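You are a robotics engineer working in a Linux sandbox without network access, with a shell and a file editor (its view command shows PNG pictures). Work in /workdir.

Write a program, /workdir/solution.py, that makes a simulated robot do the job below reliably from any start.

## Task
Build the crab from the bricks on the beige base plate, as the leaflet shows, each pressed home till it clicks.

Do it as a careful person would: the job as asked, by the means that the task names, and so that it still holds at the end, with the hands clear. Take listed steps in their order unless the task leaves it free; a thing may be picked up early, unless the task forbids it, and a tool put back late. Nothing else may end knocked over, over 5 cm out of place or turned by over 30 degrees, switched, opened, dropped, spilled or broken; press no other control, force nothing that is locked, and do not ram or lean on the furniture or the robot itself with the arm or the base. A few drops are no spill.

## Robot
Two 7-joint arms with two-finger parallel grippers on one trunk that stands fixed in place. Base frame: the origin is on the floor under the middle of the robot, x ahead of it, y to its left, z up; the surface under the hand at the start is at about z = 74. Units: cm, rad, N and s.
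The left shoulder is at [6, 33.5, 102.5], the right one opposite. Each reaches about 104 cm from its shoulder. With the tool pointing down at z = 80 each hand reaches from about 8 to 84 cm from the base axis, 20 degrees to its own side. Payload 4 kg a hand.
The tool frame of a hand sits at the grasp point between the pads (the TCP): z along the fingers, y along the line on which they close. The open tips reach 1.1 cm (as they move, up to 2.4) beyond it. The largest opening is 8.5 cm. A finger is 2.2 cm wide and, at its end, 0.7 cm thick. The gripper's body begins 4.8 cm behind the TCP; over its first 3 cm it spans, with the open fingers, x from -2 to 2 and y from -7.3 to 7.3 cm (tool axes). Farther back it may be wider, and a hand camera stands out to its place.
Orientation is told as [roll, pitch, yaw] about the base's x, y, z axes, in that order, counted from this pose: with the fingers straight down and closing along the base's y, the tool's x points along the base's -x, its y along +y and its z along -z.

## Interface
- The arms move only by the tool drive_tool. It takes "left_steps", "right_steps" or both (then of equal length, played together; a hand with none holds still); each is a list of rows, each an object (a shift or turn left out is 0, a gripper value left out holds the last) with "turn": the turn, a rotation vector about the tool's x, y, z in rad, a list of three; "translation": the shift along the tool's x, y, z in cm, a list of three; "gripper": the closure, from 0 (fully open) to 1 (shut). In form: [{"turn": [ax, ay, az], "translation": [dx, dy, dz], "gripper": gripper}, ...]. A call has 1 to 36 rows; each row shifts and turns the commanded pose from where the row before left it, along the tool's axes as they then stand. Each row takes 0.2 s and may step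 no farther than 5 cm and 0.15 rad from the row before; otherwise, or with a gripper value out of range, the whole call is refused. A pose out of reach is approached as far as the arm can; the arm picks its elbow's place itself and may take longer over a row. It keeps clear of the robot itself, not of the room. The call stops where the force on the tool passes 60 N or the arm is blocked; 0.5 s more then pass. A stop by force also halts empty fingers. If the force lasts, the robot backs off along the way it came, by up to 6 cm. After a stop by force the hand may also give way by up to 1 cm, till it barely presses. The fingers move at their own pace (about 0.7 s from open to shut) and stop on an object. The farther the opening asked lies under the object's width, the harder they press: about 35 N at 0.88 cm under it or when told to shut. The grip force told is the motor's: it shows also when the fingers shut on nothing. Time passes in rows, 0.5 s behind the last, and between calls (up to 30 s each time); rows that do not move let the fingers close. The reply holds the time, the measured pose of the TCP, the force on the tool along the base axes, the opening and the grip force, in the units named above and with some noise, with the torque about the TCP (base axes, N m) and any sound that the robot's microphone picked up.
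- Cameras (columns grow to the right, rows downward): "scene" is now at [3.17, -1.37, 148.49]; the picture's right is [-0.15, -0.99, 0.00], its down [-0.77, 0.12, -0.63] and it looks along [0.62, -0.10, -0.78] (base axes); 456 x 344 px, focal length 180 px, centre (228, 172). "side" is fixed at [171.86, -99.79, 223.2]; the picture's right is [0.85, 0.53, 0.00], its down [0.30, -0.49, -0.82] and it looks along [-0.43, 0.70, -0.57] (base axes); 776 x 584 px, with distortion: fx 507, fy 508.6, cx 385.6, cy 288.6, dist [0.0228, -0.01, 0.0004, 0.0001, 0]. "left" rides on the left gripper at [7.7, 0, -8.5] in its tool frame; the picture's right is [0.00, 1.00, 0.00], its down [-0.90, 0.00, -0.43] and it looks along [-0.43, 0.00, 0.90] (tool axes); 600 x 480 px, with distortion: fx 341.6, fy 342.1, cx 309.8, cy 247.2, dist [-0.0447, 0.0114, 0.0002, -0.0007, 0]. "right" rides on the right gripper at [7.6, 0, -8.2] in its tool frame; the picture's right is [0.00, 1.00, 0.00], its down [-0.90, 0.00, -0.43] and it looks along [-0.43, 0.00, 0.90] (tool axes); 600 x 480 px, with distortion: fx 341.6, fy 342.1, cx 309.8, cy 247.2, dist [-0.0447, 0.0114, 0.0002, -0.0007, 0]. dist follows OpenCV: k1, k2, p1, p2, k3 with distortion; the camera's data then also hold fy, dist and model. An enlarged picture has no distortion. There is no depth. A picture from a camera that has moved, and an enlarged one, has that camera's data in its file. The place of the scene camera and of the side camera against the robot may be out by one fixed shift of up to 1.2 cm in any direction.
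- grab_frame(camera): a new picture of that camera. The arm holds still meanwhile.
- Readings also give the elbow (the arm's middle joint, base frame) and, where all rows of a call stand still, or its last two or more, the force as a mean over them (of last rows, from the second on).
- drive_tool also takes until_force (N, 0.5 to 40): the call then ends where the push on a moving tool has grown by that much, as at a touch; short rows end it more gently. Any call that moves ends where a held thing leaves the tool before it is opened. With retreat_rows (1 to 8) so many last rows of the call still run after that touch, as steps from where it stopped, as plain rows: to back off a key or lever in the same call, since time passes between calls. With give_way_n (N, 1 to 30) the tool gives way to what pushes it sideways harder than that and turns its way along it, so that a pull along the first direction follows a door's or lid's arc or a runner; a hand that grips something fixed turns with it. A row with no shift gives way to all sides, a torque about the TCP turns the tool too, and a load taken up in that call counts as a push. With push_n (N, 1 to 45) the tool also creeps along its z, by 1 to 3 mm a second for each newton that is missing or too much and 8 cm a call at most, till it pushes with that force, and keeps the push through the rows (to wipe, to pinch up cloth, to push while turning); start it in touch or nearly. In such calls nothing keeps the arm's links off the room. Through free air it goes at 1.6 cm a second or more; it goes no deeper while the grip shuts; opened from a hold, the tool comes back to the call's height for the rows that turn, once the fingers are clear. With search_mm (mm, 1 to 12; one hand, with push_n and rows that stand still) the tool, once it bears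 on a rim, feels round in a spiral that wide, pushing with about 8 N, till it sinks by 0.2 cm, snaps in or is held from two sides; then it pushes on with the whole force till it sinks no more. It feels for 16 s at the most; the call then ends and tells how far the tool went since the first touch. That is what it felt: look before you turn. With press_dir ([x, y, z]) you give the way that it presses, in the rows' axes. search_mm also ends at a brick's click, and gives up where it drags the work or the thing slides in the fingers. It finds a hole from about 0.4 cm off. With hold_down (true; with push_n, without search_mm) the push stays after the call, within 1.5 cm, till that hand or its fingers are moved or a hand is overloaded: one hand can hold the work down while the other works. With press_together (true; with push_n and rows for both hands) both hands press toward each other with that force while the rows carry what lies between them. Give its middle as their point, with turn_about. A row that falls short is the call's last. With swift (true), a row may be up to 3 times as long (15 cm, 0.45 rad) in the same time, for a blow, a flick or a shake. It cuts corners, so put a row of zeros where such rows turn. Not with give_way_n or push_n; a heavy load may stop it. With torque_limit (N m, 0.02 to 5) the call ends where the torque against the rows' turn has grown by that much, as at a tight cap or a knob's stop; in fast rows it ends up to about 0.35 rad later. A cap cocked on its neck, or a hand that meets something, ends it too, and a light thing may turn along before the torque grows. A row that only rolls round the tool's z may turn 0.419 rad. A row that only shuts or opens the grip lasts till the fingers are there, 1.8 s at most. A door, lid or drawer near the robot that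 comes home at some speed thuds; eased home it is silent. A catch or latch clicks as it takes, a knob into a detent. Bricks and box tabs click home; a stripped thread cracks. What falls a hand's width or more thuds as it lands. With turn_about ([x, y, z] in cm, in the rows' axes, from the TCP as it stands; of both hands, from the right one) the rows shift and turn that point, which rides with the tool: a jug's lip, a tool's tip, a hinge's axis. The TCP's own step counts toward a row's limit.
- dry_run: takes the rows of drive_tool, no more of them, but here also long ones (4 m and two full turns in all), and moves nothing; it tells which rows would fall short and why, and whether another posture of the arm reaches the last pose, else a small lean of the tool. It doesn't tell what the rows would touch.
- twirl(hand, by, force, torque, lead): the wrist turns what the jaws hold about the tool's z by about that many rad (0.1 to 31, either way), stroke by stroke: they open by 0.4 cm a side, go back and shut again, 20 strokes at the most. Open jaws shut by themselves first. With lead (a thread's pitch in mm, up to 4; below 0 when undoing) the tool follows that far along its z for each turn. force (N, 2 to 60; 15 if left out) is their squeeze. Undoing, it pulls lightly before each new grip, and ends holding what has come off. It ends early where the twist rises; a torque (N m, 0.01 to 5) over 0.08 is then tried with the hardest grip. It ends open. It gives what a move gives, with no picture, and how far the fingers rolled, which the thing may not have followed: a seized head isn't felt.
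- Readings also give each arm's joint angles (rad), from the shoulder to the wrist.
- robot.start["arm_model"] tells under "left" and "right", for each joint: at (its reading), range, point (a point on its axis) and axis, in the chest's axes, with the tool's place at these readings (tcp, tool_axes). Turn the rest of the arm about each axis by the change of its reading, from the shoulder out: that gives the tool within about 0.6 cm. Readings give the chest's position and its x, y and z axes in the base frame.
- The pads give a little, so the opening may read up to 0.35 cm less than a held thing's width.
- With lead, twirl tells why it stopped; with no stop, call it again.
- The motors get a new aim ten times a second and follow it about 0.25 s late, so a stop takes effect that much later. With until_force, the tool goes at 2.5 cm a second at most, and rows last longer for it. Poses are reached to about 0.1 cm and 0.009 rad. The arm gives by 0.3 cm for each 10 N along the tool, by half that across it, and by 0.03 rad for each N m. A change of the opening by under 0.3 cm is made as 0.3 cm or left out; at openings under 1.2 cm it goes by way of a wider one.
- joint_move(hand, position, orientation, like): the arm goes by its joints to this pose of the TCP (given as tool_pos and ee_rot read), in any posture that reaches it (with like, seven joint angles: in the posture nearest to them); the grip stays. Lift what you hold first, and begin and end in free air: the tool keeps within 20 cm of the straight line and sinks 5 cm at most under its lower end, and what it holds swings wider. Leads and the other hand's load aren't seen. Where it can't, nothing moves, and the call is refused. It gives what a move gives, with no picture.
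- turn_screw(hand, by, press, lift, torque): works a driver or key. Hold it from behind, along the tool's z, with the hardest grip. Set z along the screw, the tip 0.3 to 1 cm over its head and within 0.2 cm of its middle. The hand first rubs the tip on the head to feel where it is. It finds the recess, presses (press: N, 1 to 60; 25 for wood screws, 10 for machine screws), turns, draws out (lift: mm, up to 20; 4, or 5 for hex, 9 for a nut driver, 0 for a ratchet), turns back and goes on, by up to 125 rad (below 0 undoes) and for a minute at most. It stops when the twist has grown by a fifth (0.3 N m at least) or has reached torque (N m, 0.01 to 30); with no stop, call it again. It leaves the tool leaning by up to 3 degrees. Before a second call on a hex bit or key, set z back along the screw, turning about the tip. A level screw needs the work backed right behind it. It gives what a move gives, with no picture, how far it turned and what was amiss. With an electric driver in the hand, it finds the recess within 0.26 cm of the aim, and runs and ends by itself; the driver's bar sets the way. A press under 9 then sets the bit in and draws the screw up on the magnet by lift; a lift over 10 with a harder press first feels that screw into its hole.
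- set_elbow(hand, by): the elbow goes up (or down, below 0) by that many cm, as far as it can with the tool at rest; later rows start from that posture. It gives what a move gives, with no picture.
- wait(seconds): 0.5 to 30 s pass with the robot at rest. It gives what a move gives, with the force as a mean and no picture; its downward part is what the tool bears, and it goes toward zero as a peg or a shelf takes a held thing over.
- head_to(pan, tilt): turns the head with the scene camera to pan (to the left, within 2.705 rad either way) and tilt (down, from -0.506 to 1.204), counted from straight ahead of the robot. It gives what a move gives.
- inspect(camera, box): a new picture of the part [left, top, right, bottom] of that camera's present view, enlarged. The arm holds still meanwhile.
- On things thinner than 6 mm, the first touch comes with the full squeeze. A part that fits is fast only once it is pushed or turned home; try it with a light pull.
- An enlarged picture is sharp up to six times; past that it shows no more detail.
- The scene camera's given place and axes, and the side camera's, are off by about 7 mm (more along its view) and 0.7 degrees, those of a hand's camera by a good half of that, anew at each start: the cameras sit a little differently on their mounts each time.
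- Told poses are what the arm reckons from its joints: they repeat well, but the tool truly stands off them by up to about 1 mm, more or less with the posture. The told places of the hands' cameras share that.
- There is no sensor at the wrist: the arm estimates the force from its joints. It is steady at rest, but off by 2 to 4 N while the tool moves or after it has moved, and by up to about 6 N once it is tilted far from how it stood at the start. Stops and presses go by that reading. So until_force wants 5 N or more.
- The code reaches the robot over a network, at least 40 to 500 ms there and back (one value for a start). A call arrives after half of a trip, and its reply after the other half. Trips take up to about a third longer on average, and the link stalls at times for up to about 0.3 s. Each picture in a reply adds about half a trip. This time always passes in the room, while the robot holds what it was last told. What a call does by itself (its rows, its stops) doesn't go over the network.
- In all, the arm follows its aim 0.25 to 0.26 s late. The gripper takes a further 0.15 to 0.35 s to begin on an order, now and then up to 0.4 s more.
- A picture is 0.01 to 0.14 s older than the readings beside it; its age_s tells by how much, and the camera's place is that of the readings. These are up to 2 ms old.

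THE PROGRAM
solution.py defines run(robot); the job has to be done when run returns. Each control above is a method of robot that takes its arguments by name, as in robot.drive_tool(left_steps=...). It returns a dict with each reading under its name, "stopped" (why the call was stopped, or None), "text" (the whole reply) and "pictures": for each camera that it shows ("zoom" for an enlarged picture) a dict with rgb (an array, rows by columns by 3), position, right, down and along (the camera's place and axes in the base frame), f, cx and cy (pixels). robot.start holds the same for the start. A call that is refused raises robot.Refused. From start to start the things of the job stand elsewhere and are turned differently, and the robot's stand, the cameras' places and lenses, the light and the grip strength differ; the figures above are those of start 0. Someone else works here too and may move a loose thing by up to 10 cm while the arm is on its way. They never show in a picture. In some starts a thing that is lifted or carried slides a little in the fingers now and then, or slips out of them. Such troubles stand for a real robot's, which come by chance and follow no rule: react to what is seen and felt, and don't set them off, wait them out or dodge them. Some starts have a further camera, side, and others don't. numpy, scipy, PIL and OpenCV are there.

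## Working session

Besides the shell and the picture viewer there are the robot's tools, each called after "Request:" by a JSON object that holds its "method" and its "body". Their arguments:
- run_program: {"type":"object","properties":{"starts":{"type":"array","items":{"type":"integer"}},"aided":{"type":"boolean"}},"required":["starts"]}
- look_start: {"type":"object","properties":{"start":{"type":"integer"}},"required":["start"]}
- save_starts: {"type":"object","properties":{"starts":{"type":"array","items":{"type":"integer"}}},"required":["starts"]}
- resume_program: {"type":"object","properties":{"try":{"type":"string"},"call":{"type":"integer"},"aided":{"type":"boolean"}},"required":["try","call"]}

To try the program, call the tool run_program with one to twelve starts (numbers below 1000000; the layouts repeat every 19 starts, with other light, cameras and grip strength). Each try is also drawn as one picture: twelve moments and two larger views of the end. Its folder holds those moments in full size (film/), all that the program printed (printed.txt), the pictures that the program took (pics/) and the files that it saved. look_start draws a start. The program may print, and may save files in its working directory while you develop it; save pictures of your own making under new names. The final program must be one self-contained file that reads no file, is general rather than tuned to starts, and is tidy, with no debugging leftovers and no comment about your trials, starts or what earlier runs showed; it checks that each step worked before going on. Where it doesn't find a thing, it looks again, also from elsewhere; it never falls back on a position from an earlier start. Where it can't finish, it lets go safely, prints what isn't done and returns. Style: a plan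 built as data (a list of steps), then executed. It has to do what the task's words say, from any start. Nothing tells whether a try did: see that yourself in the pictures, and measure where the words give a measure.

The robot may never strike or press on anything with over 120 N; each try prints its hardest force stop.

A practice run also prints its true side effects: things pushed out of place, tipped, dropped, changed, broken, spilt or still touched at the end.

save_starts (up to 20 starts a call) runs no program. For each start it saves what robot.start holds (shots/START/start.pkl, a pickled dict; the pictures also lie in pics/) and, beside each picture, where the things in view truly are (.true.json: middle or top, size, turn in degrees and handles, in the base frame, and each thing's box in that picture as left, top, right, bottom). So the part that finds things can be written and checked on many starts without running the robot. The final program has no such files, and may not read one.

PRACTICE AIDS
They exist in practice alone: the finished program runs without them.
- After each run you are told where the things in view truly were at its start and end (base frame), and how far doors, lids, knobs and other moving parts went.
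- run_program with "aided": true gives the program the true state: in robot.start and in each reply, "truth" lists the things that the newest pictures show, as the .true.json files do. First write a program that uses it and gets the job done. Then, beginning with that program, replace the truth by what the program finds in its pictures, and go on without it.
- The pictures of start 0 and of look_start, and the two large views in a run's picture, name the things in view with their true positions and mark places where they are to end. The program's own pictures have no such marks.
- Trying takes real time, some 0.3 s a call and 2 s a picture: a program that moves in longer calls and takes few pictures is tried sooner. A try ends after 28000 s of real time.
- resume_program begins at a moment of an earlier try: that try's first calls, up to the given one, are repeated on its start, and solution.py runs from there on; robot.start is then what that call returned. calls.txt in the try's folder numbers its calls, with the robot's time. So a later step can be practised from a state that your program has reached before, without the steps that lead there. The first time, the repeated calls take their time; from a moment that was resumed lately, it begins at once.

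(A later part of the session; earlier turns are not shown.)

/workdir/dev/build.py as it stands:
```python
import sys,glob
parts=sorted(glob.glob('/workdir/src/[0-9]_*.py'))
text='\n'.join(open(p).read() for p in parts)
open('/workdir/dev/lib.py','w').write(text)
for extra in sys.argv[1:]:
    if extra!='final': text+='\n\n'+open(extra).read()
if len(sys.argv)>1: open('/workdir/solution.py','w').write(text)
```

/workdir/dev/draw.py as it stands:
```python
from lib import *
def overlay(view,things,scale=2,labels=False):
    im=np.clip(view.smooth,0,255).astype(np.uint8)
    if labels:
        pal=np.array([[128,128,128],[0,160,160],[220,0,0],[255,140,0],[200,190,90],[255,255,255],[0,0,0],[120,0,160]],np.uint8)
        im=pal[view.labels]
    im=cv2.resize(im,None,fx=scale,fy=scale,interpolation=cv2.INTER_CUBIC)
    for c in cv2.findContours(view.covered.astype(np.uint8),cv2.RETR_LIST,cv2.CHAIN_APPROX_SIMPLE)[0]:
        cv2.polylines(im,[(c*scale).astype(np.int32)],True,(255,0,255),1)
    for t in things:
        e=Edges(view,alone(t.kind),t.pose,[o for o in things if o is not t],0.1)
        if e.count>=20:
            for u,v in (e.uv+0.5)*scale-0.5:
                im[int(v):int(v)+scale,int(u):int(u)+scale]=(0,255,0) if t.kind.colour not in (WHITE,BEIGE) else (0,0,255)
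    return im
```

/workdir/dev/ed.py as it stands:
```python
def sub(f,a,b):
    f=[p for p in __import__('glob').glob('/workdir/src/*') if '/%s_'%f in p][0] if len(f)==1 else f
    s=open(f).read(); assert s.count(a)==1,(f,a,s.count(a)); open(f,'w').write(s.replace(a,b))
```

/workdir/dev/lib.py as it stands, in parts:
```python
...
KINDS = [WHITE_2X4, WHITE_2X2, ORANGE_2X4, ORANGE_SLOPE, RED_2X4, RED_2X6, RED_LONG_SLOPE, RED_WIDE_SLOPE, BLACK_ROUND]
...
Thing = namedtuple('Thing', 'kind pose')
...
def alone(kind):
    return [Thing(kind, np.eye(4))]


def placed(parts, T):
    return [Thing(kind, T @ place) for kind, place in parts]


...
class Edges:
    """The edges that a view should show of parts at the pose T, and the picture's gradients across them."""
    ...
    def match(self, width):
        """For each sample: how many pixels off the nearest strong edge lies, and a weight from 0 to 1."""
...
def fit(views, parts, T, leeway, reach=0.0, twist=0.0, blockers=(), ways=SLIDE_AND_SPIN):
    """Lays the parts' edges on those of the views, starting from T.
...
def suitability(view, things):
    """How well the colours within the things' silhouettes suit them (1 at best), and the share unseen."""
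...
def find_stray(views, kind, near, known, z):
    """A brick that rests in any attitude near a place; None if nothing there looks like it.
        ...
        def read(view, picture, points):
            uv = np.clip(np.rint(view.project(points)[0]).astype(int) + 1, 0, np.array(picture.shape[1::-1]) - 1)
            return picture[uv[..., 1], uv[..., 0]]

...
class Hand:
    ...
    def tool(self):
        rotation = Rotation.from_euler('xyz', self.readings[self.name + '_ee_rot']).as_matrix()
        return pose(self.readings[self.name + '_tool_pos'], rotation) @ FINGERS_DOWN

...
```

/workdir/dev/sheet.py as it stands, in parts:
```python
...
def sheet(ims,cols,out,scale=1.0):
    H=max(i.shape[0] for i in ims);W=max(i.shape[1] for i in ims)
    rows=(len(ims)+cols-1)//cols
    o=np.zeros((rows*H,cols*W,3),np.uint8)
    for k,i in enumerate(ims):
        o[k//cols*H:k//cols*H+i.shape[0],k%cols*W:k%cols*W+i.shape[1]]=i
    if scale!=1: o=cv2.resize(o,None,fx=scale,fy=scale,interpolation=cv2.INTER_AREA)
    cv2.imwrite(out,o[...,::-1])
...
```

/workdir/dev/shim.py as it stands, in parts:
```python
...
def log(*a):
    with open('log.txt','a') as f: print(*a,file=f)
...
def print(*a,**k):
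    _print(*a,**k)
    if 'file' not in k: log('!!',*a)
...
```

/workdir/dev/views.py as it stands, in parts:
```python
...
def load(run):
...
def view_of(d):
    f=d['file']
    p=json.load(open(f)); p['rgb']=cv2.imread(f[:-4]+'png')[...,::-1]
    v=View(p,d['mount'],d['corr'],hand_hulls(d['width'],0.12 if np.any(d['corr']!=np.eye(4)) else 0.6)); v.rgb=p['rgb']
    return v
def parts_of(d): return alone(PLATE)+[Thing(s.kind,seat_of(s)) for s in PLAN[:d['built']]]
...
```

View /workdir/dev/a.png

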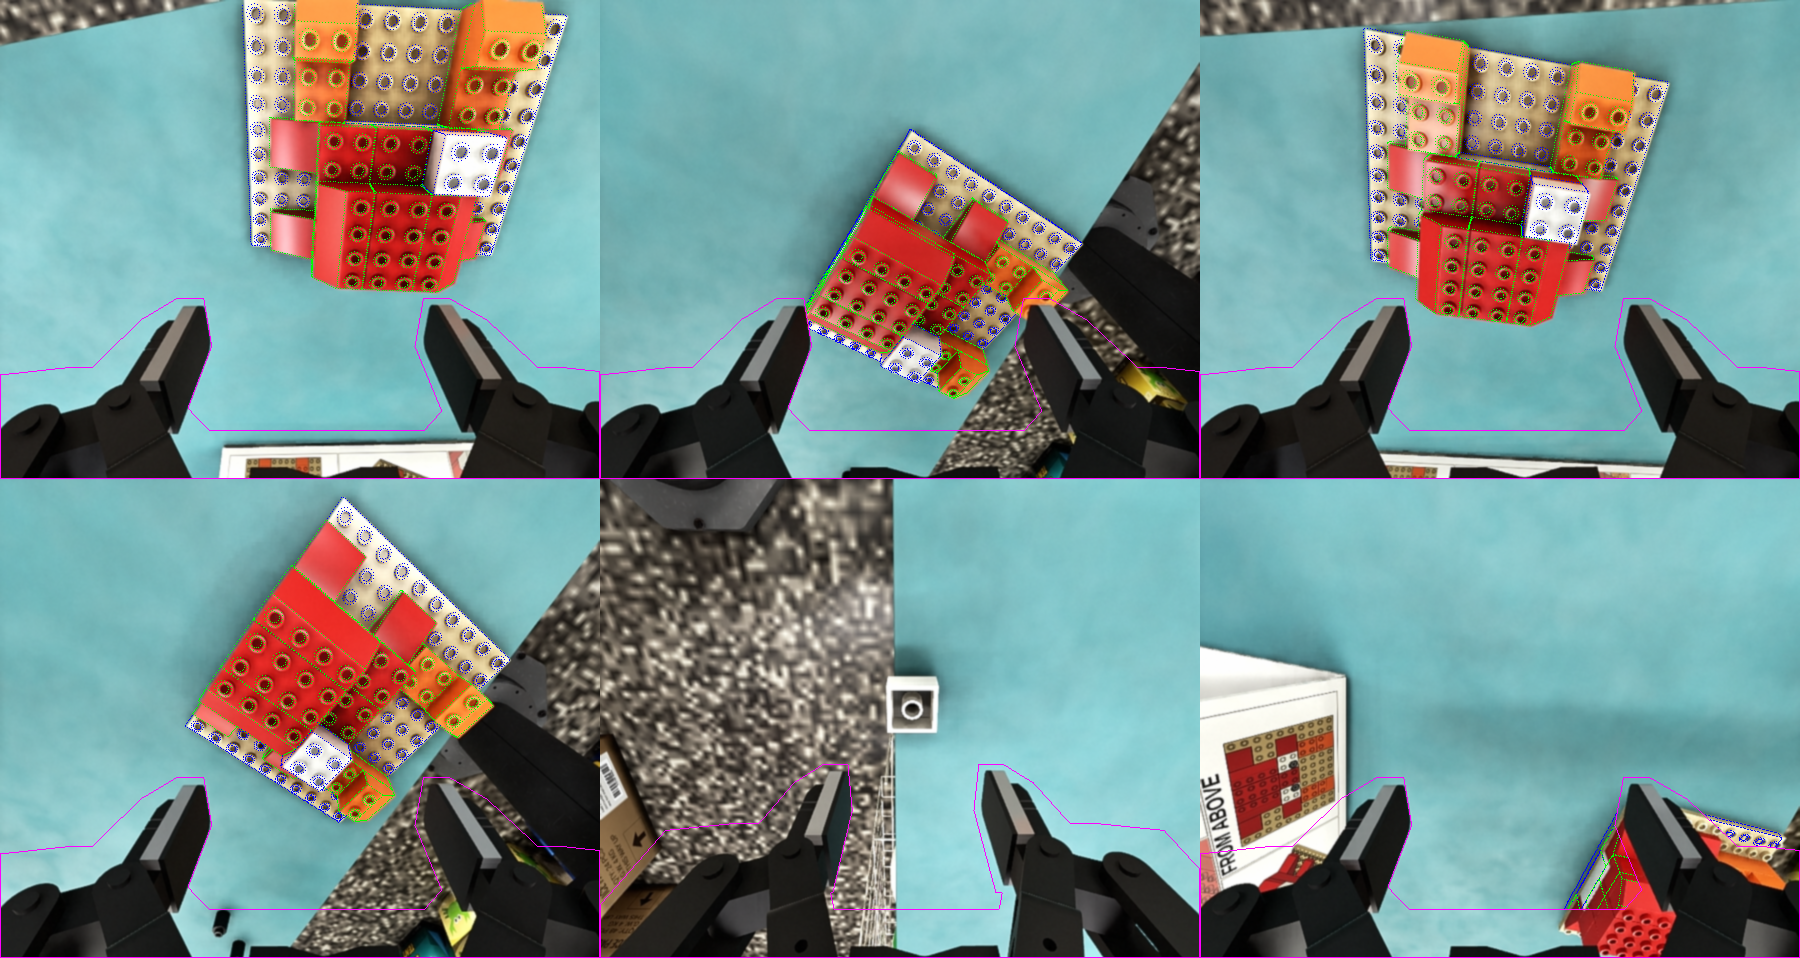

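```bash
cd /workdir; f(){ dev/S $1 $2 $3 | grep -v "^ fit\|truth\| l [0-9]* \[" | cut -c1-125 | grep -v "w 8\.[45]\| saw #"; }; f 146 175 runs/023_start14; echo ....; f 222 245 runs/023_start14; echo ....; f 274 318 runs/023_start14; echo ...; f 370 392 runs/023_start14
```

```text
.146 334 r 29 [68.48 -8.19 81.04] [.0 .002 1.325] F [.1 .1 -2.3] w 3.16 33.8
.148 337 r 8 [68.62 -8.0 79.0] [-.005 -.008 1.318] F [1.2 .5 .7] w 4.36 .1
.149 339 r 1 [68.63 -8.0 79.03] [-.007 -.009 1.317] F [1.3 .3 .7] w 3.16 33.6
!! DROP in lower_to_seat row 5 of 6 red 2x3 sloped
!! trying again as the red 2x3 sloped met something over its seat
> look_at_work #149 450s
.150 341 r 5 [61.89 -8.49 88.1] [.0 .0 1.316] F [1.0 .8 -2.1] w 3.16 33.9
> put_down step=step3[2] #151 454s
.152 344 r 10 [55.71 -33.41 81.91] [.002 -.005 1.066] F [1.5 .9 -.5] w .0 25.2 the held thing left the tool stopped in row 8 
.153 344 r 1 [55.71 -33.44 81.92] [.002 -.004 1.068] F [.8 1.0 -.8] w .0 25.5
!! trying again as the red 2x3 sloped slipped out of the fingers
== state 153 built 2
> recover #153 459s
 stray red 2x3 sloped(53.09 -35.32 75.57 y-137.4 t24.5) [-.41 .02 -.91]
> righting_grip red 2x3 sloped(53.09 -35.32 75.57 y-137.4 t24.5) #159 486s
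< righting_grip [right,grip(53.45 -35.00 76.58 y43.1 t1.0)w3.16]
.160 373 r 16 [53.57 -35.11 85.61] [-.019 .004 -2.388] F [.6 .8 -1.3] w 5.49 .0
.162 375 r 4 [53.58 -35.01 79.64] [-.019 .003 -2.386] F [.2 -.2 -1.4] w 4.49 .1
.163 377 r 7 [53.61 -34.86 76.68] [-.019 .003 -2.386] F [.5 .4 -.4] w 4.49 .1
.164 378 r 1 [53.63 -34.88 76.7] [-.019 .003 -2.386] F [.7 .1 -.3] w 3.16 33.7
> put_down #164 504s
.165 382 r 15 [53.4 -37.96 80.41] [.007 1.201 -2.089] F [.6 .6 -1.4] w 3.16 33.7
.166 385 r 12 [53.37 -37.89 77.35] [.007 1.201 -2.089] F [1.4 .4 -.4] w 3.16 33.4 touch
.167 388 r 6 [50.27 -43.38 79.79] [.009 1.199 -2.087] F [2.1 .8 -2.6] w 4.49 .1
== state 167 built 2
> recover #167 516s
 stray red 2x3 sloped(54.42 -35.95 75.64 y-120.1 t24.4) [-.41 .01 -.91]
> righting_grip red 2x3 sloped(54.42 -35.95 75.64 y-120.1 t24.4) #173 545s
< righting_grip [right,grip(55.45 -34.18 76.76 y60.8 t35.5)w3.16]
.174 421 r 25 [58.07 -29.68 83.99] [-.021 -.625 -2.073] F [-.3 -.4 .2] w 5.49 .1
....
.222 529 r 10 [49.94 -36.03 94.11] [.005 .0 .828] F [.8 1.3 -1.5] w 6.04 .0
> put_down step=step4[4] #227 717s
!! trying again as the red 2x3 sloped slipped out of the fingers
== state 229 built 4
> recover #229 720s
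 stray red 2x3 sloped(75.27 16.41 75.10 y-127.3 t43.5) [.01 -.69 .73]
> righting_grip red 2x3 sloped(75.27 16.41 75.10 y-127.3 t43.5) #235 746s
< righting_grip [right,grip(74.58 16.08 77.67 y135.1 t31.0)w4.76]
.237 575 r 36 [68.76 13.27 85.87] [.434 -.27 -1.011] F [.8 .6 -.8] w 7.05 .0
.238 576 r 3 [69.74 16.01 85.37] [.379 -.382 -.777] F [.4 -1.5 -1.4] w 7.05 .1
.240 578 r 4 [73.16 16.28 79.72] [.386 -.383 -.782] F [.0 .4 -1.7] w 6.04 .1
.241 580 r 6 [74.5 16.26 77.74] [.384 -.382 -.782] F [.0 -.5 -.2] w 6.04 .1
.242 582 r 1 [74.58 16.28 77.95] [.387 -.386 -.784] F [.6 -.8 1.9] w 5.2 33.4
> put_down #242 767s
.243 586 r 18 [54.45 -34.13 81.09] [-.005 -.618 -1.562] F [.6 .3 .0] w 4.88 29.5
.244 587 r 1 [54.46 -34.1 81.1] [-.005 -.618 -1.562] F [.7 .2 .1] w 4.88 29.7
.245 590 r 12 [54.61 -34.07 77.97] [-.002 -.62 -1.573] F [.9 -.2 -.9] w 4.84 29.6 touch
....
.274 655 r 1 [83.2 -28.19 77.09] [.176 -.036 -1.302] F [.2 .9 -.9] w 3.28 33.7
> put_down step=step4[5] #274 865s
.275 658 r 12 [56.21 -35.07 80.24] [.089 -.033 -1.571] F [-.2 1.0 -.4] w 4.45 .0
.276 660 r 1 [56.21 -35.07 80.23] [.087 -.033 -1.571] F [-.3 .9 -.4] w .0 25.1
!! DROP in pass_over row 6 of 10 red 2x3 sloped
.277 661 r 1 [56.21 -35.07 80.23] [.087 -.033 -1.571] F [-.3 1.1 -.3] w .0 25.3
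!! trying again as the red 2x3 sloped slipped out of the fingers
== state 277 built 5
> recover #277 871s
 stray red 2x3 sloped(58.25 -31.73 75.65 y15.4 t24.2) [-.41 .01 -.91]
> righting_grip red 2x3 sloped(58.25 -31.73 75.65 y15.4 t24.2) #283 899s
< righting_grip [right,grip(57.19 -32.02 76.68 y15.6 t17.2)w3.16]
.284 691 r 17 [54.7 -32.69 85.27] [.007 .297 -2.871] F [.6 .7 -1.2] w 5.43 .1
.286 692 r 4 [56.3 -32.35 79.73] [.007 .297 -2.871] F [.5 .6 -1.4] w 4.45 .0
.287 694 r 8 [57.23 -32.0 76.75] [.007 .297 -2.871] F [-.5 .1 -.5] w 4.45 .0
.288 696 r 1 [57.21 -32.01 76.75] [.007 .297 -2.871] F [-.4 .0 -.6] w 3.16 33.4
> put_down #288 916s
.289 700 r 16 [56.06 -34.28 81.09] [-.002 -.621 -2.1] F [.9 1.3 -.2] w 3.16 33.8
.290 703 r 12 [55.95 -34.3 78.06] [.0 -.621 -2.091] F [1.7 .3 1.0] w 3.16 33.8 touch
.291 705 r 5 [57.54 -31.62 82.45] [.0 -.621 -2.091] F [-.3 -.4 -.6] w 4.49 .1
== state 291 built 5
> recover #291 928s
 stray red 2x3 sloped(55.69 -34.55 75.60 y59.8 t24.2) [-.41 -.01 -.91]
> righting_grip red 2x3 sloped(55.69 -34.55 75.60 y59.8 t24.2) #297 956s
< righting_grip [right,grip(54.66 -36.32 76.71 y-120.9 t35.5)w3.16]
.298 734 r 10 [52.15 -40.87 84.12] [.01 -.616 1.033] F [.8 1.9 -1.3] w 5.49 .1
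.300 736 r 4 [53.94 -37.72 79.07] [.01 -.62 1.033] F [.5 .3 .4] w 4.49 .1
.301 738 r 7 [54.73 -36.29 76.8] [.012 -.62 1.033] F [-.7 -.2 -1.0] w 4.49 .0
.302 740 r 1 [54.74 -36.28 76.79] [.01 -.62 1.033] F [-.6 -.1 -1.0] w 3.16 34.2
> put_down #302 972s
.303 742 r 31 [54.47 -37.03 81.9] [-.679 -.445 2.134] F [.0 -.3 -1.7] w .0 26.0 the held thing left the tool stopped in row 1
.304 743 r 1 [54.47 -37.03 81.9] [-.679 -.447 2.133] F [.3 -.3 -1.3] w .0 25.8
!! trying again as the red 2x3 sloped slipped out of the fingers
== state 304 built 5
> recover #304 977s
 stray red 2x3 sloped(62.51 -34.69 75.56 y81.8 t88.5) [-.06 -1. -.03]
> righting_grip red 2x3 sloped(62.51 -34.69 75.56 y81.8 t88.5) #310 1005s
< righting_grip [right,grip(61.36 -34.45 76.80 y171.8 t3.3)w4.76]
.311 771 r 5 [61.38 -33.89 85.83] [-.058 .0 -.145] F [.0 .4 -1.1] w 7.09 .1
.313 773 r 4 [61.31 -34.17 79.86] [-.058 .0 -.145] F [-.1 .5 -.5] w 6.08 .1
.314 775 r 7 [61.37 -34.28 76.92] [-.058 .0 -.145] F [.4 -.2 .3] w 6.08 .1
.315 776 r 1 [61.39 -34.29 77.01] [-.058 -.002 -.145] F [.9 .2 -.4] w 4.76 33.6
> put_down #315 1022s
.316 783 r 27 [59.03 -46.22 79.19] [.002 1.203 -2.092] F [.7 .4 -.7] w 4.76 33.4
.317 786 r 12 [59.03 -46.2 76.69] [.003 1.203 -2.091] F [.0 .4 .1] w 4.76 33.6 touch
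.318 788 r 6 [55.83 -51.62 79.15] [.005 1.203 -2.089] F [1.3 1.7 -2.1] w 6.08 .0
== state 318 built 5
> recover #318 1040s
...
.371 908 r 4 [56.87 6.64 79.33] [.0 .003 2.103] F [.3 .6 -1.8] w 4.45 .1
.372 909 r 6 [57.1 6.55 77.01] [.002 .003 2.103] F [.5 .5 .5] w 4.45 .1
.373 911 r 1 [57.1 6.56 77.06] [.002 .003 2.103] F [.7 .5 .7] w 3.16 33.9
> lower_to_seat step5[7] #373 1200s
.374 914 r 10 [54.74 -14.9 81.22] [.002 .007 2.875] F [-.2 1.3 -.8] w 4.36 .1
.375 915 r 1 [54.74 -14.95 81.25] [.002 .007 2.873] F [-.1 .9 -.6] w .0 19.3 heard: thud thud
!! DROP in pass_over row 4 of 9 orange 2x4
.376 916 r 1 [54.73 -14.95 81.25] [.002 .007 2.873] F [.0 1.0 -.7] w .0 19.6
!! trying again as the orange 2x4 slipped out of the fingers
== state 376 built 7
> recover #376 1206s
 stray orange 2x4(58.79 -5.49 81.07 y-111.1 t58.2) [.85 -.05 -.53]
> righting_grip orange 2x4(58.79 -5.49 81.07 y-111.1 t58.2) #382 1233s
< righting_grip [right,grip(57.87 -8.24 83.12 y-104.6 t35.6)w3.16]
.383 950 r 36 [56.04 -12.87 90.29] [-.328 -.466 1.867] F [1.1 1.3 -.7] w 5.49 .1
.384 951 r 5 [56.1 -13.19 90.47] [-.056 -.625 1.312] F [.9 .7 -1.6] w 5.49 .1
.386 953 r 4 [57.27 -9.82 85.41] [-.056 -.623 1.312] F [.7 1.0 -.5] w 4.49 .2
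.387 955 r 7 [57.96 -8.31 83.17] [-.056 -.623 1.312] F [-.4 .5 .1] w 4.49 .0
.388 956 r 1 [57.95 -8.31 83.14] [-.056 -.623 1.312] F [-.3 .3 .2] w .0 26.6
.389 958 r 2 [57.08 -10.49 86.38] [-.058 -.623 1.314] F [.4 2.5 -2.6] w 4.45 .0
!! trying again as the fingers missed the orange 2x4
== state 389 built 7
> recover #389 1258s
```

```bash
cd /workdir; dev/S 58 64 runs/023_start12 | cut -c1-140; dev/S 110 127 runs/023_start12 | cut -c1-140 | grep -v " saw"; dev/S 294 302 runs/023_start12 | cut -c1-140
```

```text
.58 153 r 26 [63.69 5.53 86.21] [-.004 -.003 2.086] F [.6 -.2 1.1] w 5.53 .1
 saw #59 5 of 19 plate (60.04 -9.17 74.07 y-104.7 t.1)
.60 156 r 4 [63.54 5.55 79.44] [-.004 -.003 2.087] F [-1.5 -.8 1.8] w 4.52 .1
.61 158 r 6 [63.49 5.55 76.98] [.005 -.007 2.096] F [.5 .9 1.5] w 4.52 .0
.62 160 r 1 [63.5 5.55 77.01] [.005 -.007 2.096] F [.5 .9 1.6] w 3.15 20.3
> lower_to_seat step2[0] #62 199s
.63 162 r 9 [66.24 -10.88 79.33] [.005 -.011 1.309] F [.9 .2 -.3] w 3.15 20.3
 fit white 2x4 (66.22 -10.83 76.44 y-105.0 t.4) d [-.042 -.089 .035 -.004 .001 -.001] o.37 e2
 fit white 2x4 (66.08 -11.20 76.77 y-104.7 t1.9) d [-.177 -.459 .369 -.036 .007 .005] o.44 e31
!! trying again as the white 2x4 has slid in the fingers
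> look_at_work #64 203s
.111 244 r 4 [63.64 5.09 79.41] [.0 .0 1.58] F [-1.0 -.1 1.0] w 4.48 .1
.112 246 r 6 [63.93 5.02 76.97] [.0 .0 1.571] F [.9 2.0 .8] w 4.48 .1
.113 247 r 1 [63.94 5.03 77.01] [.0 .0 1.571] F [1.0 2.0 .8] w 3.15 19.5
> lower_to_seat step2[1] #113 316s
.114 249 r 7 [59.72 -8.95 81.28] [.0 -.002 1.325] F [.4 1.5 .8] w 3.15 19.4
 fit white 2x4 (59.74 -8.91 78.37 y-104.0 t.3) d [-.003 -.069 .049 .002 -.001 0. ] o.30 e-5
 fit white 2x4 (59.53 -9.52 78.93 y-104.2 t7.8) d [-.217 -.684 .609 .129 -.031 -.003] o.63 e24
!! trying again as the white 2x4 has slid in the fingers
> look_at_work #115 319s
.116 251 r 3 [60.44 -5.97 88.09] [.0 -.002 1.326] F [.8 .1 1.0] w 3.15 20.2
> put_down step=step2[1] #117 323s
.118 254 r 9 [70.03 -22.02 79.44] [.0 .138 2.101] F [.5 .9 1.6] w 3.15 19.4
.119 257 r 12 [69.98 -22.15 77.32] [-.004 .126 2.103] F [.9 .6 -.1] w 3.15 19.8 touch
.120 259 r 4 [69.79 -21.7 80.9] [-.004 .128 2.103] F [-1.3 .6 .8] w 4.48 .1
== state 120 built 1
> take step2[1] #120 333s
> pick right white 2x4(70.45 -23.02 74.05 y-59.6 t.0) grip(70.45 -23.02 77.03 y-59.6 t.0)w3.16 #120 333s
.121 260 r 3 [70.41 -23.02 86.08] [.003 .005 2.094] F [.5 -1.2 1.8] w 5.47 .1
.123 263 r 4 [69.86 -22.03 79.35] [.005 .005 2.094] F [-.9 -.7 1.5] w 4.48 .1
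.124 265 r 6 [69.86 -22.19 77.08] [.0 -.002 2.112] F [-.2 .3 1.1] w 4.48 .0
.125 267 r 1 [69.87 -22.19 77.11] [-.002 -.002 2.112] F [-.1 .2 1.1] w 3.15 19.8
> lower_to_seat step2[1] #125 343s
.126 269 r 9 [59.81 -8.91 81.26] [.0 .006 1.316] F [-.3 .7 1.4] w 3.15 20.2
 fit white 2x4 (59.89 -8.75 78.23 y-104.6 t.5) d [-.002 -.01 -.017 -.002 0. -0. ] o.25 e-5
 fit white 2x4 (59.72 -9.35 78.83 y-104.5 t9.1) d [-.168 -.608 .586 .159 -.043 .001] o.55 e16
!! trying again as the white 2x4 has slid in the fingers
> look_at_work #127 347s
.294 631 r 4 [56.08 6.94 79.36] [-.002 .0 1.85] F [-1.2 .9 1.1] w 4.48 .2
.295 633 r 6 [56.05 6.84 77.01] [-.002 .0 1.85] F [.8 .6 .1] w 4.48 .0
.296 635 r 1 [56.06 6.85 77.04] [-.002 .0 1.85] F [.8 .6 .1] w 3.15 20.0
> lower_to_seat step5[6] #296 830s
.297 638 r 11 [55.91 -3.03 81.3] [.002 .006 2.908] F [.2 1.0 -.1] w 3.15 19.6
 fit orange 2x4 (55.85 -2.87 78.38 y-13.4 t.1) d [.097 .003 .061 .001 .002 .001] o.42 e18
 fit orange 2x4 (56.25 -3.01 78.75 y-13.2 t3.0) d [.494 -.133 .435 -.01 -.049 .004] o.58 e35
 fit beige base plate (59.22 -8.79 74.04 y-103.6 t.1) d [-.075 -.036 -.005 .001 .001 -.002] o.73 e1271
 fit beige base plate (59.22 -8.79 74.04 y-103.6 t.1) d [-0. 0. 0. 0. 0. 0.] o.73 e1273
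.299 641 r 8 [55.05 -2.82 78.24] [-.002 -.049 2.899] F [-.1 .9 1.5] w 3.15 19.9
 fit orange 2x4 (55.29 -2.78 75.73 y-13.7 t.2) d [.002 -.018 -.005 0. -0. 0. ] o.49 e33
 fit orange 2x4 (55.35 -2.80 75.78 y-13.3 t.7) d [.067 -.039 .044 -0. -.012 .008] o.51 e44
 fit beige base plate (59.22 -8.77 74.07 y-103.6 t.1) d [.004 .018 .035 .001 0. 0. ] o.78 e987
.301 642 r 5 [55.5 -2.82 78.28] [.011 -.063 2.899] F [-.6 .2 .9] w 3.15 20.1 touch
!! trying again as the orange 2x4 met something over its seat
> look_at_work #301 841s
.302 644 r 5 [56.27 -7.78 88.07] [-.002 -.002 2.78] F [.3 -.6 .2] w 3.15 20.0
```

```bash
cd /workdir; python dev/views.py runs/023_start12 64 115 127 298
```

```text
(no output)
```

View /workdir/dev/a.png

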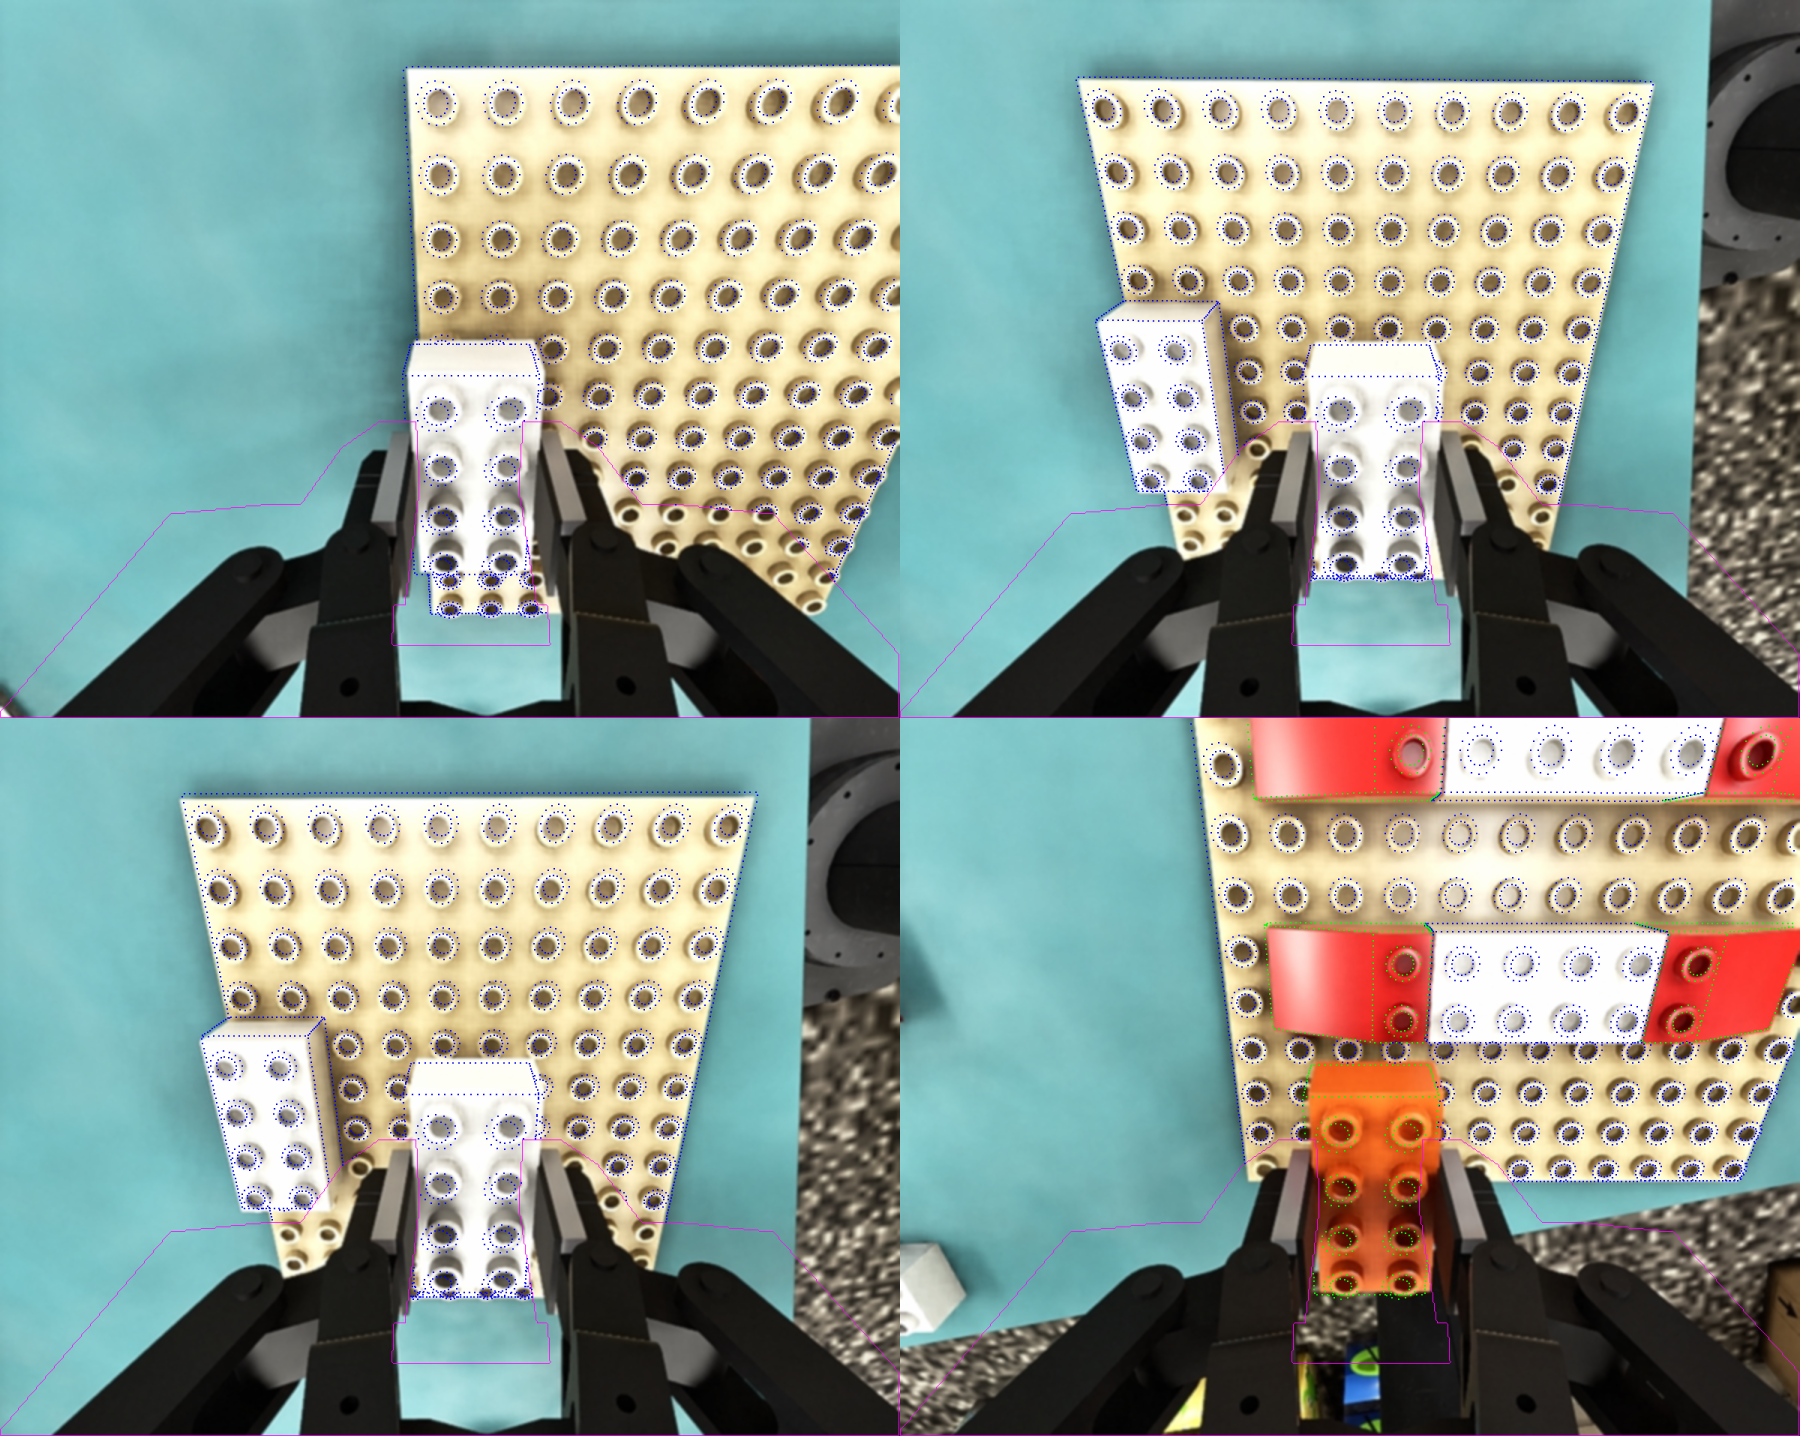

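```bash
cd /workdir; grep calibration runs/023_start12/log.txt; grep -h "fit [wro].* o0" runs/023_start12/log.txt | awk '{k=$2" "$3" "($4=="sloped"?"s":""); for(i=1;i<=NF;i++) if($i~/^o0/){o=substr($i,2)}; n[k]++; s[k]+=o} END{for(k in n) print k,n[k],s[k]/n[k]}'; cat > dev/t18.py <<'E'
import sys; sys.path.insert(0,'/workdir/dev')
from views import *
D=load(sys.argv[1]); ims=[]
for n in map(int,sys.argv[2:]):
    d=D[n]; v=view_of(d); kind=d['held'].kind; E=v.tool@d['held'].pose; work=placed(parts_of(d),d['work'])
    best=None
    for lw in ([0.08,0.1,0.06,0.003,0.008,0.004],[0.2,0.2,0.3,0.003,0.008,0.004]):
        for reach in (0,0.2):
            r=fit([v],alone(kind),E,np.array(lw),reach,0,work)
            print(n,lw[0],reach,(np.linalg.inv(E)@r.pose)[:3,3].round(2),'o%.2f s%.2f e%.0f'%r[1:])
            if best is None: best=r
    e=Edges(v,alone(kind),best.pose,work,0.25); off,w=e.match(0.04)
    im=cv2.resize(v.rgb[200:420,220:420],None,fx=4,fy=4,interpolation=cv2.INTER_CUBIC).copy()
    for (x,y),ww in zip(e.uv,w): cv2.circle(im,(int((x-220+.5)*4),int((y-200+.5)*4)),2,(255,0,0) if ww<.3 else (0,170,0),-1)
    ims.append(im)
sheet(ims,2,'/workdir/dev/a.png')
E
python dev/t18.py runs/023_start12 115 298
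```

```text
  calibration [-0.0161  0.302   0.0472  0.0014  0.0055  0.0015] table 74.10536965324965
  calibration [-0.0222  0.3016  0.0437  0.0013  0.0057  0.0016] table 74.10536965324965
  calibration [-2.215e-01 -7.280e-02 -8.227e-01  1.200e-03  7.000e-04  4.000e-04] table 74.04517716810048
  calibration [-2.210e-01 -7.360e-02 -8.238e-01  1.200e-03  6.000e-04  4.000e-04] table 74.04517716810048
red 2x3 s 20 0.677
orange 2x2 s 10 0.668
red 2x4  6 0.705
red 2x4 s 12 0.679167
red 2x6  17 0.701176
white 2x2  5 0.806
white 2x4  18 0.620556
orange 2x4  16 0.646875
115 0.08 0 [0.07 0.02 0.05] o0.28 s0.38 e-6
115 0.08 0.2 [ 0.09 -0.13 -0.01] o0.64 s0.73 e122
115 0.2 0 [ 0.21 -0.02  0.24] o0.43 s0.43 e10
115 0.2 0.2 [ 0.1  -0.13 -0.01] o0.64 s0.73 e122
298 0.08 0 [0.09 0.02 0.06] o0.42 s0.45 e17
298 0.08 0.2 [ 0.08 -0.13 -0.03] o0.77 s0.80 e146
298 0.2 0 [ 0.19 -0.01  0.2 ] o0.47 s0.46 e21
298 0.2 0.2 [ 0.08 -0.14 -0.03] o0.76 s0.80 e144
```

View /workdir/dev/a.png

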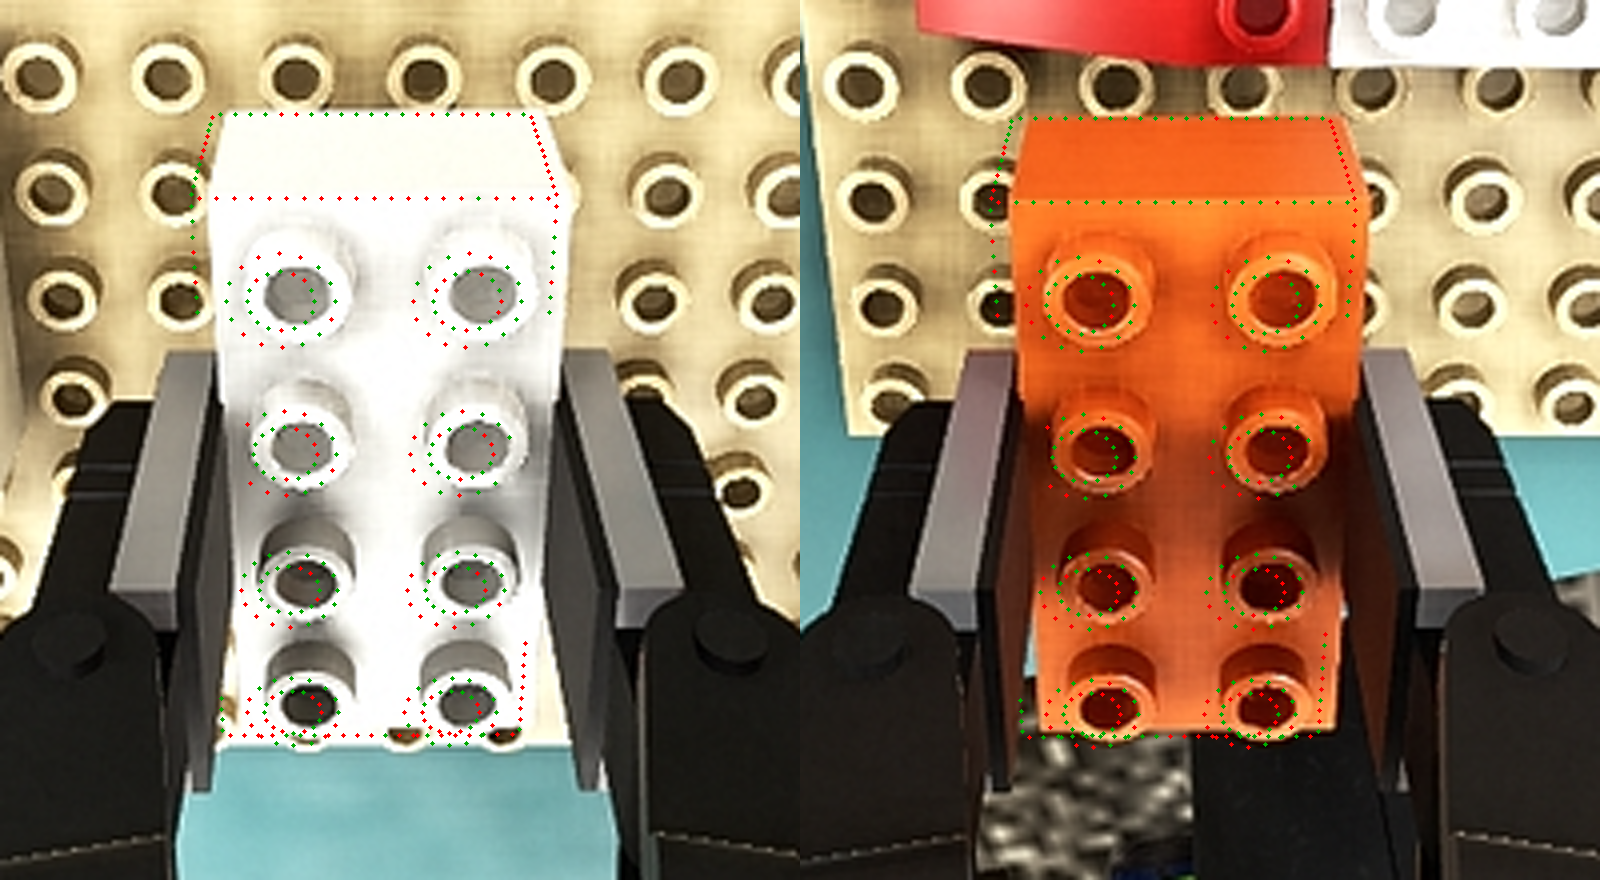

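```bash
cd /workdir; cat dev/t8.py; nproc; grep -c "^> recover" runs/02[123]_start*/log.txt
```

```text
import sys,time,gzip,pickle; sys.path.insert(0,'/workdir/dev')
from views import *
import lib
run=sys.argv[1]; n0=int(sys.argv[2])
D=load(run); st=pickle.load(gzip.open('%s/state_%d.pkl'%(run,n0)))
ns=[n for n in D if n>n0][:3]; views=[view_of(D[n]) for n in ns]
K={k.name:k for k in KINDS}
_,name,last=st['job']['strays'][-1]
d=D[ns[-1]]
known=placed(parts_of(d),d['work'])+[Thing(K[b[1]],b[2]) for b in st['scene']['bricks']]
t=time.time(); r=find_stray(views,K[name],last[:3,3],known,d['table']); print(time.time()-t, r and r.pose.round(2))
sheet([overlay(v,[r] if r else [],1) for v in views],3,'/workdir/dev/a.png')
2
runs/021_start0/log.txt:0
runs/021_start3/log.txt:0
runs/021_start4/log.txt:0
runs/021_start5/log.txt:1
runs/021_start6/log.txt:0
runs/021_start7/log.txt:2
runs/022_start0/log.txt:0
runs/022_start10/log.txt:1
runs/022_start8/log.txt:0
runs/022_start9/log.txt:0
runs/023_start11/log.txt:10
runs/023_start12/log.txt:18
runs/023_start13/log.txt:11
runs/023_start14/log.txt:21
```

```bash
cd /workdir; python - <<'E'
import sys; sys.path.insert(0,'dev')
from ed import sub
sub('2',"""    result = max(results, key=lambda result: result.evidence)
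    brick = Thing(kind, result.pose)
    suits = np.mean([suitability(view, [brick])[0] for view in views])
    return brick if result.outline > 0.45 and suits > 0.2 else None
""","""    result = max(results, key=lambda result: result.evidence)
    return Thing(kind, result.pose) if is_real(views, kind, result, known) else None


def is_real(views, kind, result, known):
    brick = Thing(kind, result.pose)
    suits = np.mean([suitability(view, [brick])[0] for view in views])
    return result.outline > 0.45 and suits > 0.2
""")
E
python dev/build.py
cat > dev/t19.py <<'E'
import os; os.environ['OMP_NUM_THREADS']='1'; os.environ['OPENBLAS_NUM_THREADS']='1'
import sys,time,gzip,pickle,re,glob; sys.path.insert(0,'/workdir/dev')
from views import *
import lib
cv2.setNumThreads(1)
K={k.name:k for k in KINDS}
def cases():
    for run in sorted(glob.glob('/workdir/runs/02[1-9]_start*')):
        for m in re.finditer(r'^> recover #(\d+)',open(run+'/log.txt').read(),re.M): yield run,int(m.group(1))
def setup(run,n0):
    D=load(run); st=pickle.load(gzip.open('%s/state_%d.pkl'%(run,n0)))
    ns=[n for n in D if n>n0][:3]; views=[view_of(D[n]) for n in ns]
    _,name,last=st['job']['strays'][-1]; d=D[ns[-1]]
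    known=placed(parts_of(d),d['work'])+[Thing(K[b[1]],b[2]) for b in st['scene']['bricks']]
    return views,K[name],last,known,d['table']
def one(case):
    views,kind,last,known,z=setup(*case); got=[]
    lib.is_real=lambda v,k,r,kn: got.append(r) or True
    lib.find_stray(views,kind,last[:3,3],known,z)
    return case,tuple(got[0])
if __name__=='__main__':
    from multiprocessing import Pool
    t=time.time(); R=dict(Pool(2).map(one,list(cases()),1)); pickle.dump(R,open('/workdir/dev/strays.pkl','wb')); print(len(R),time.time()-t)
E
timeout 570 python dev/t19.py
```

```text
64 321.1810441017151
```

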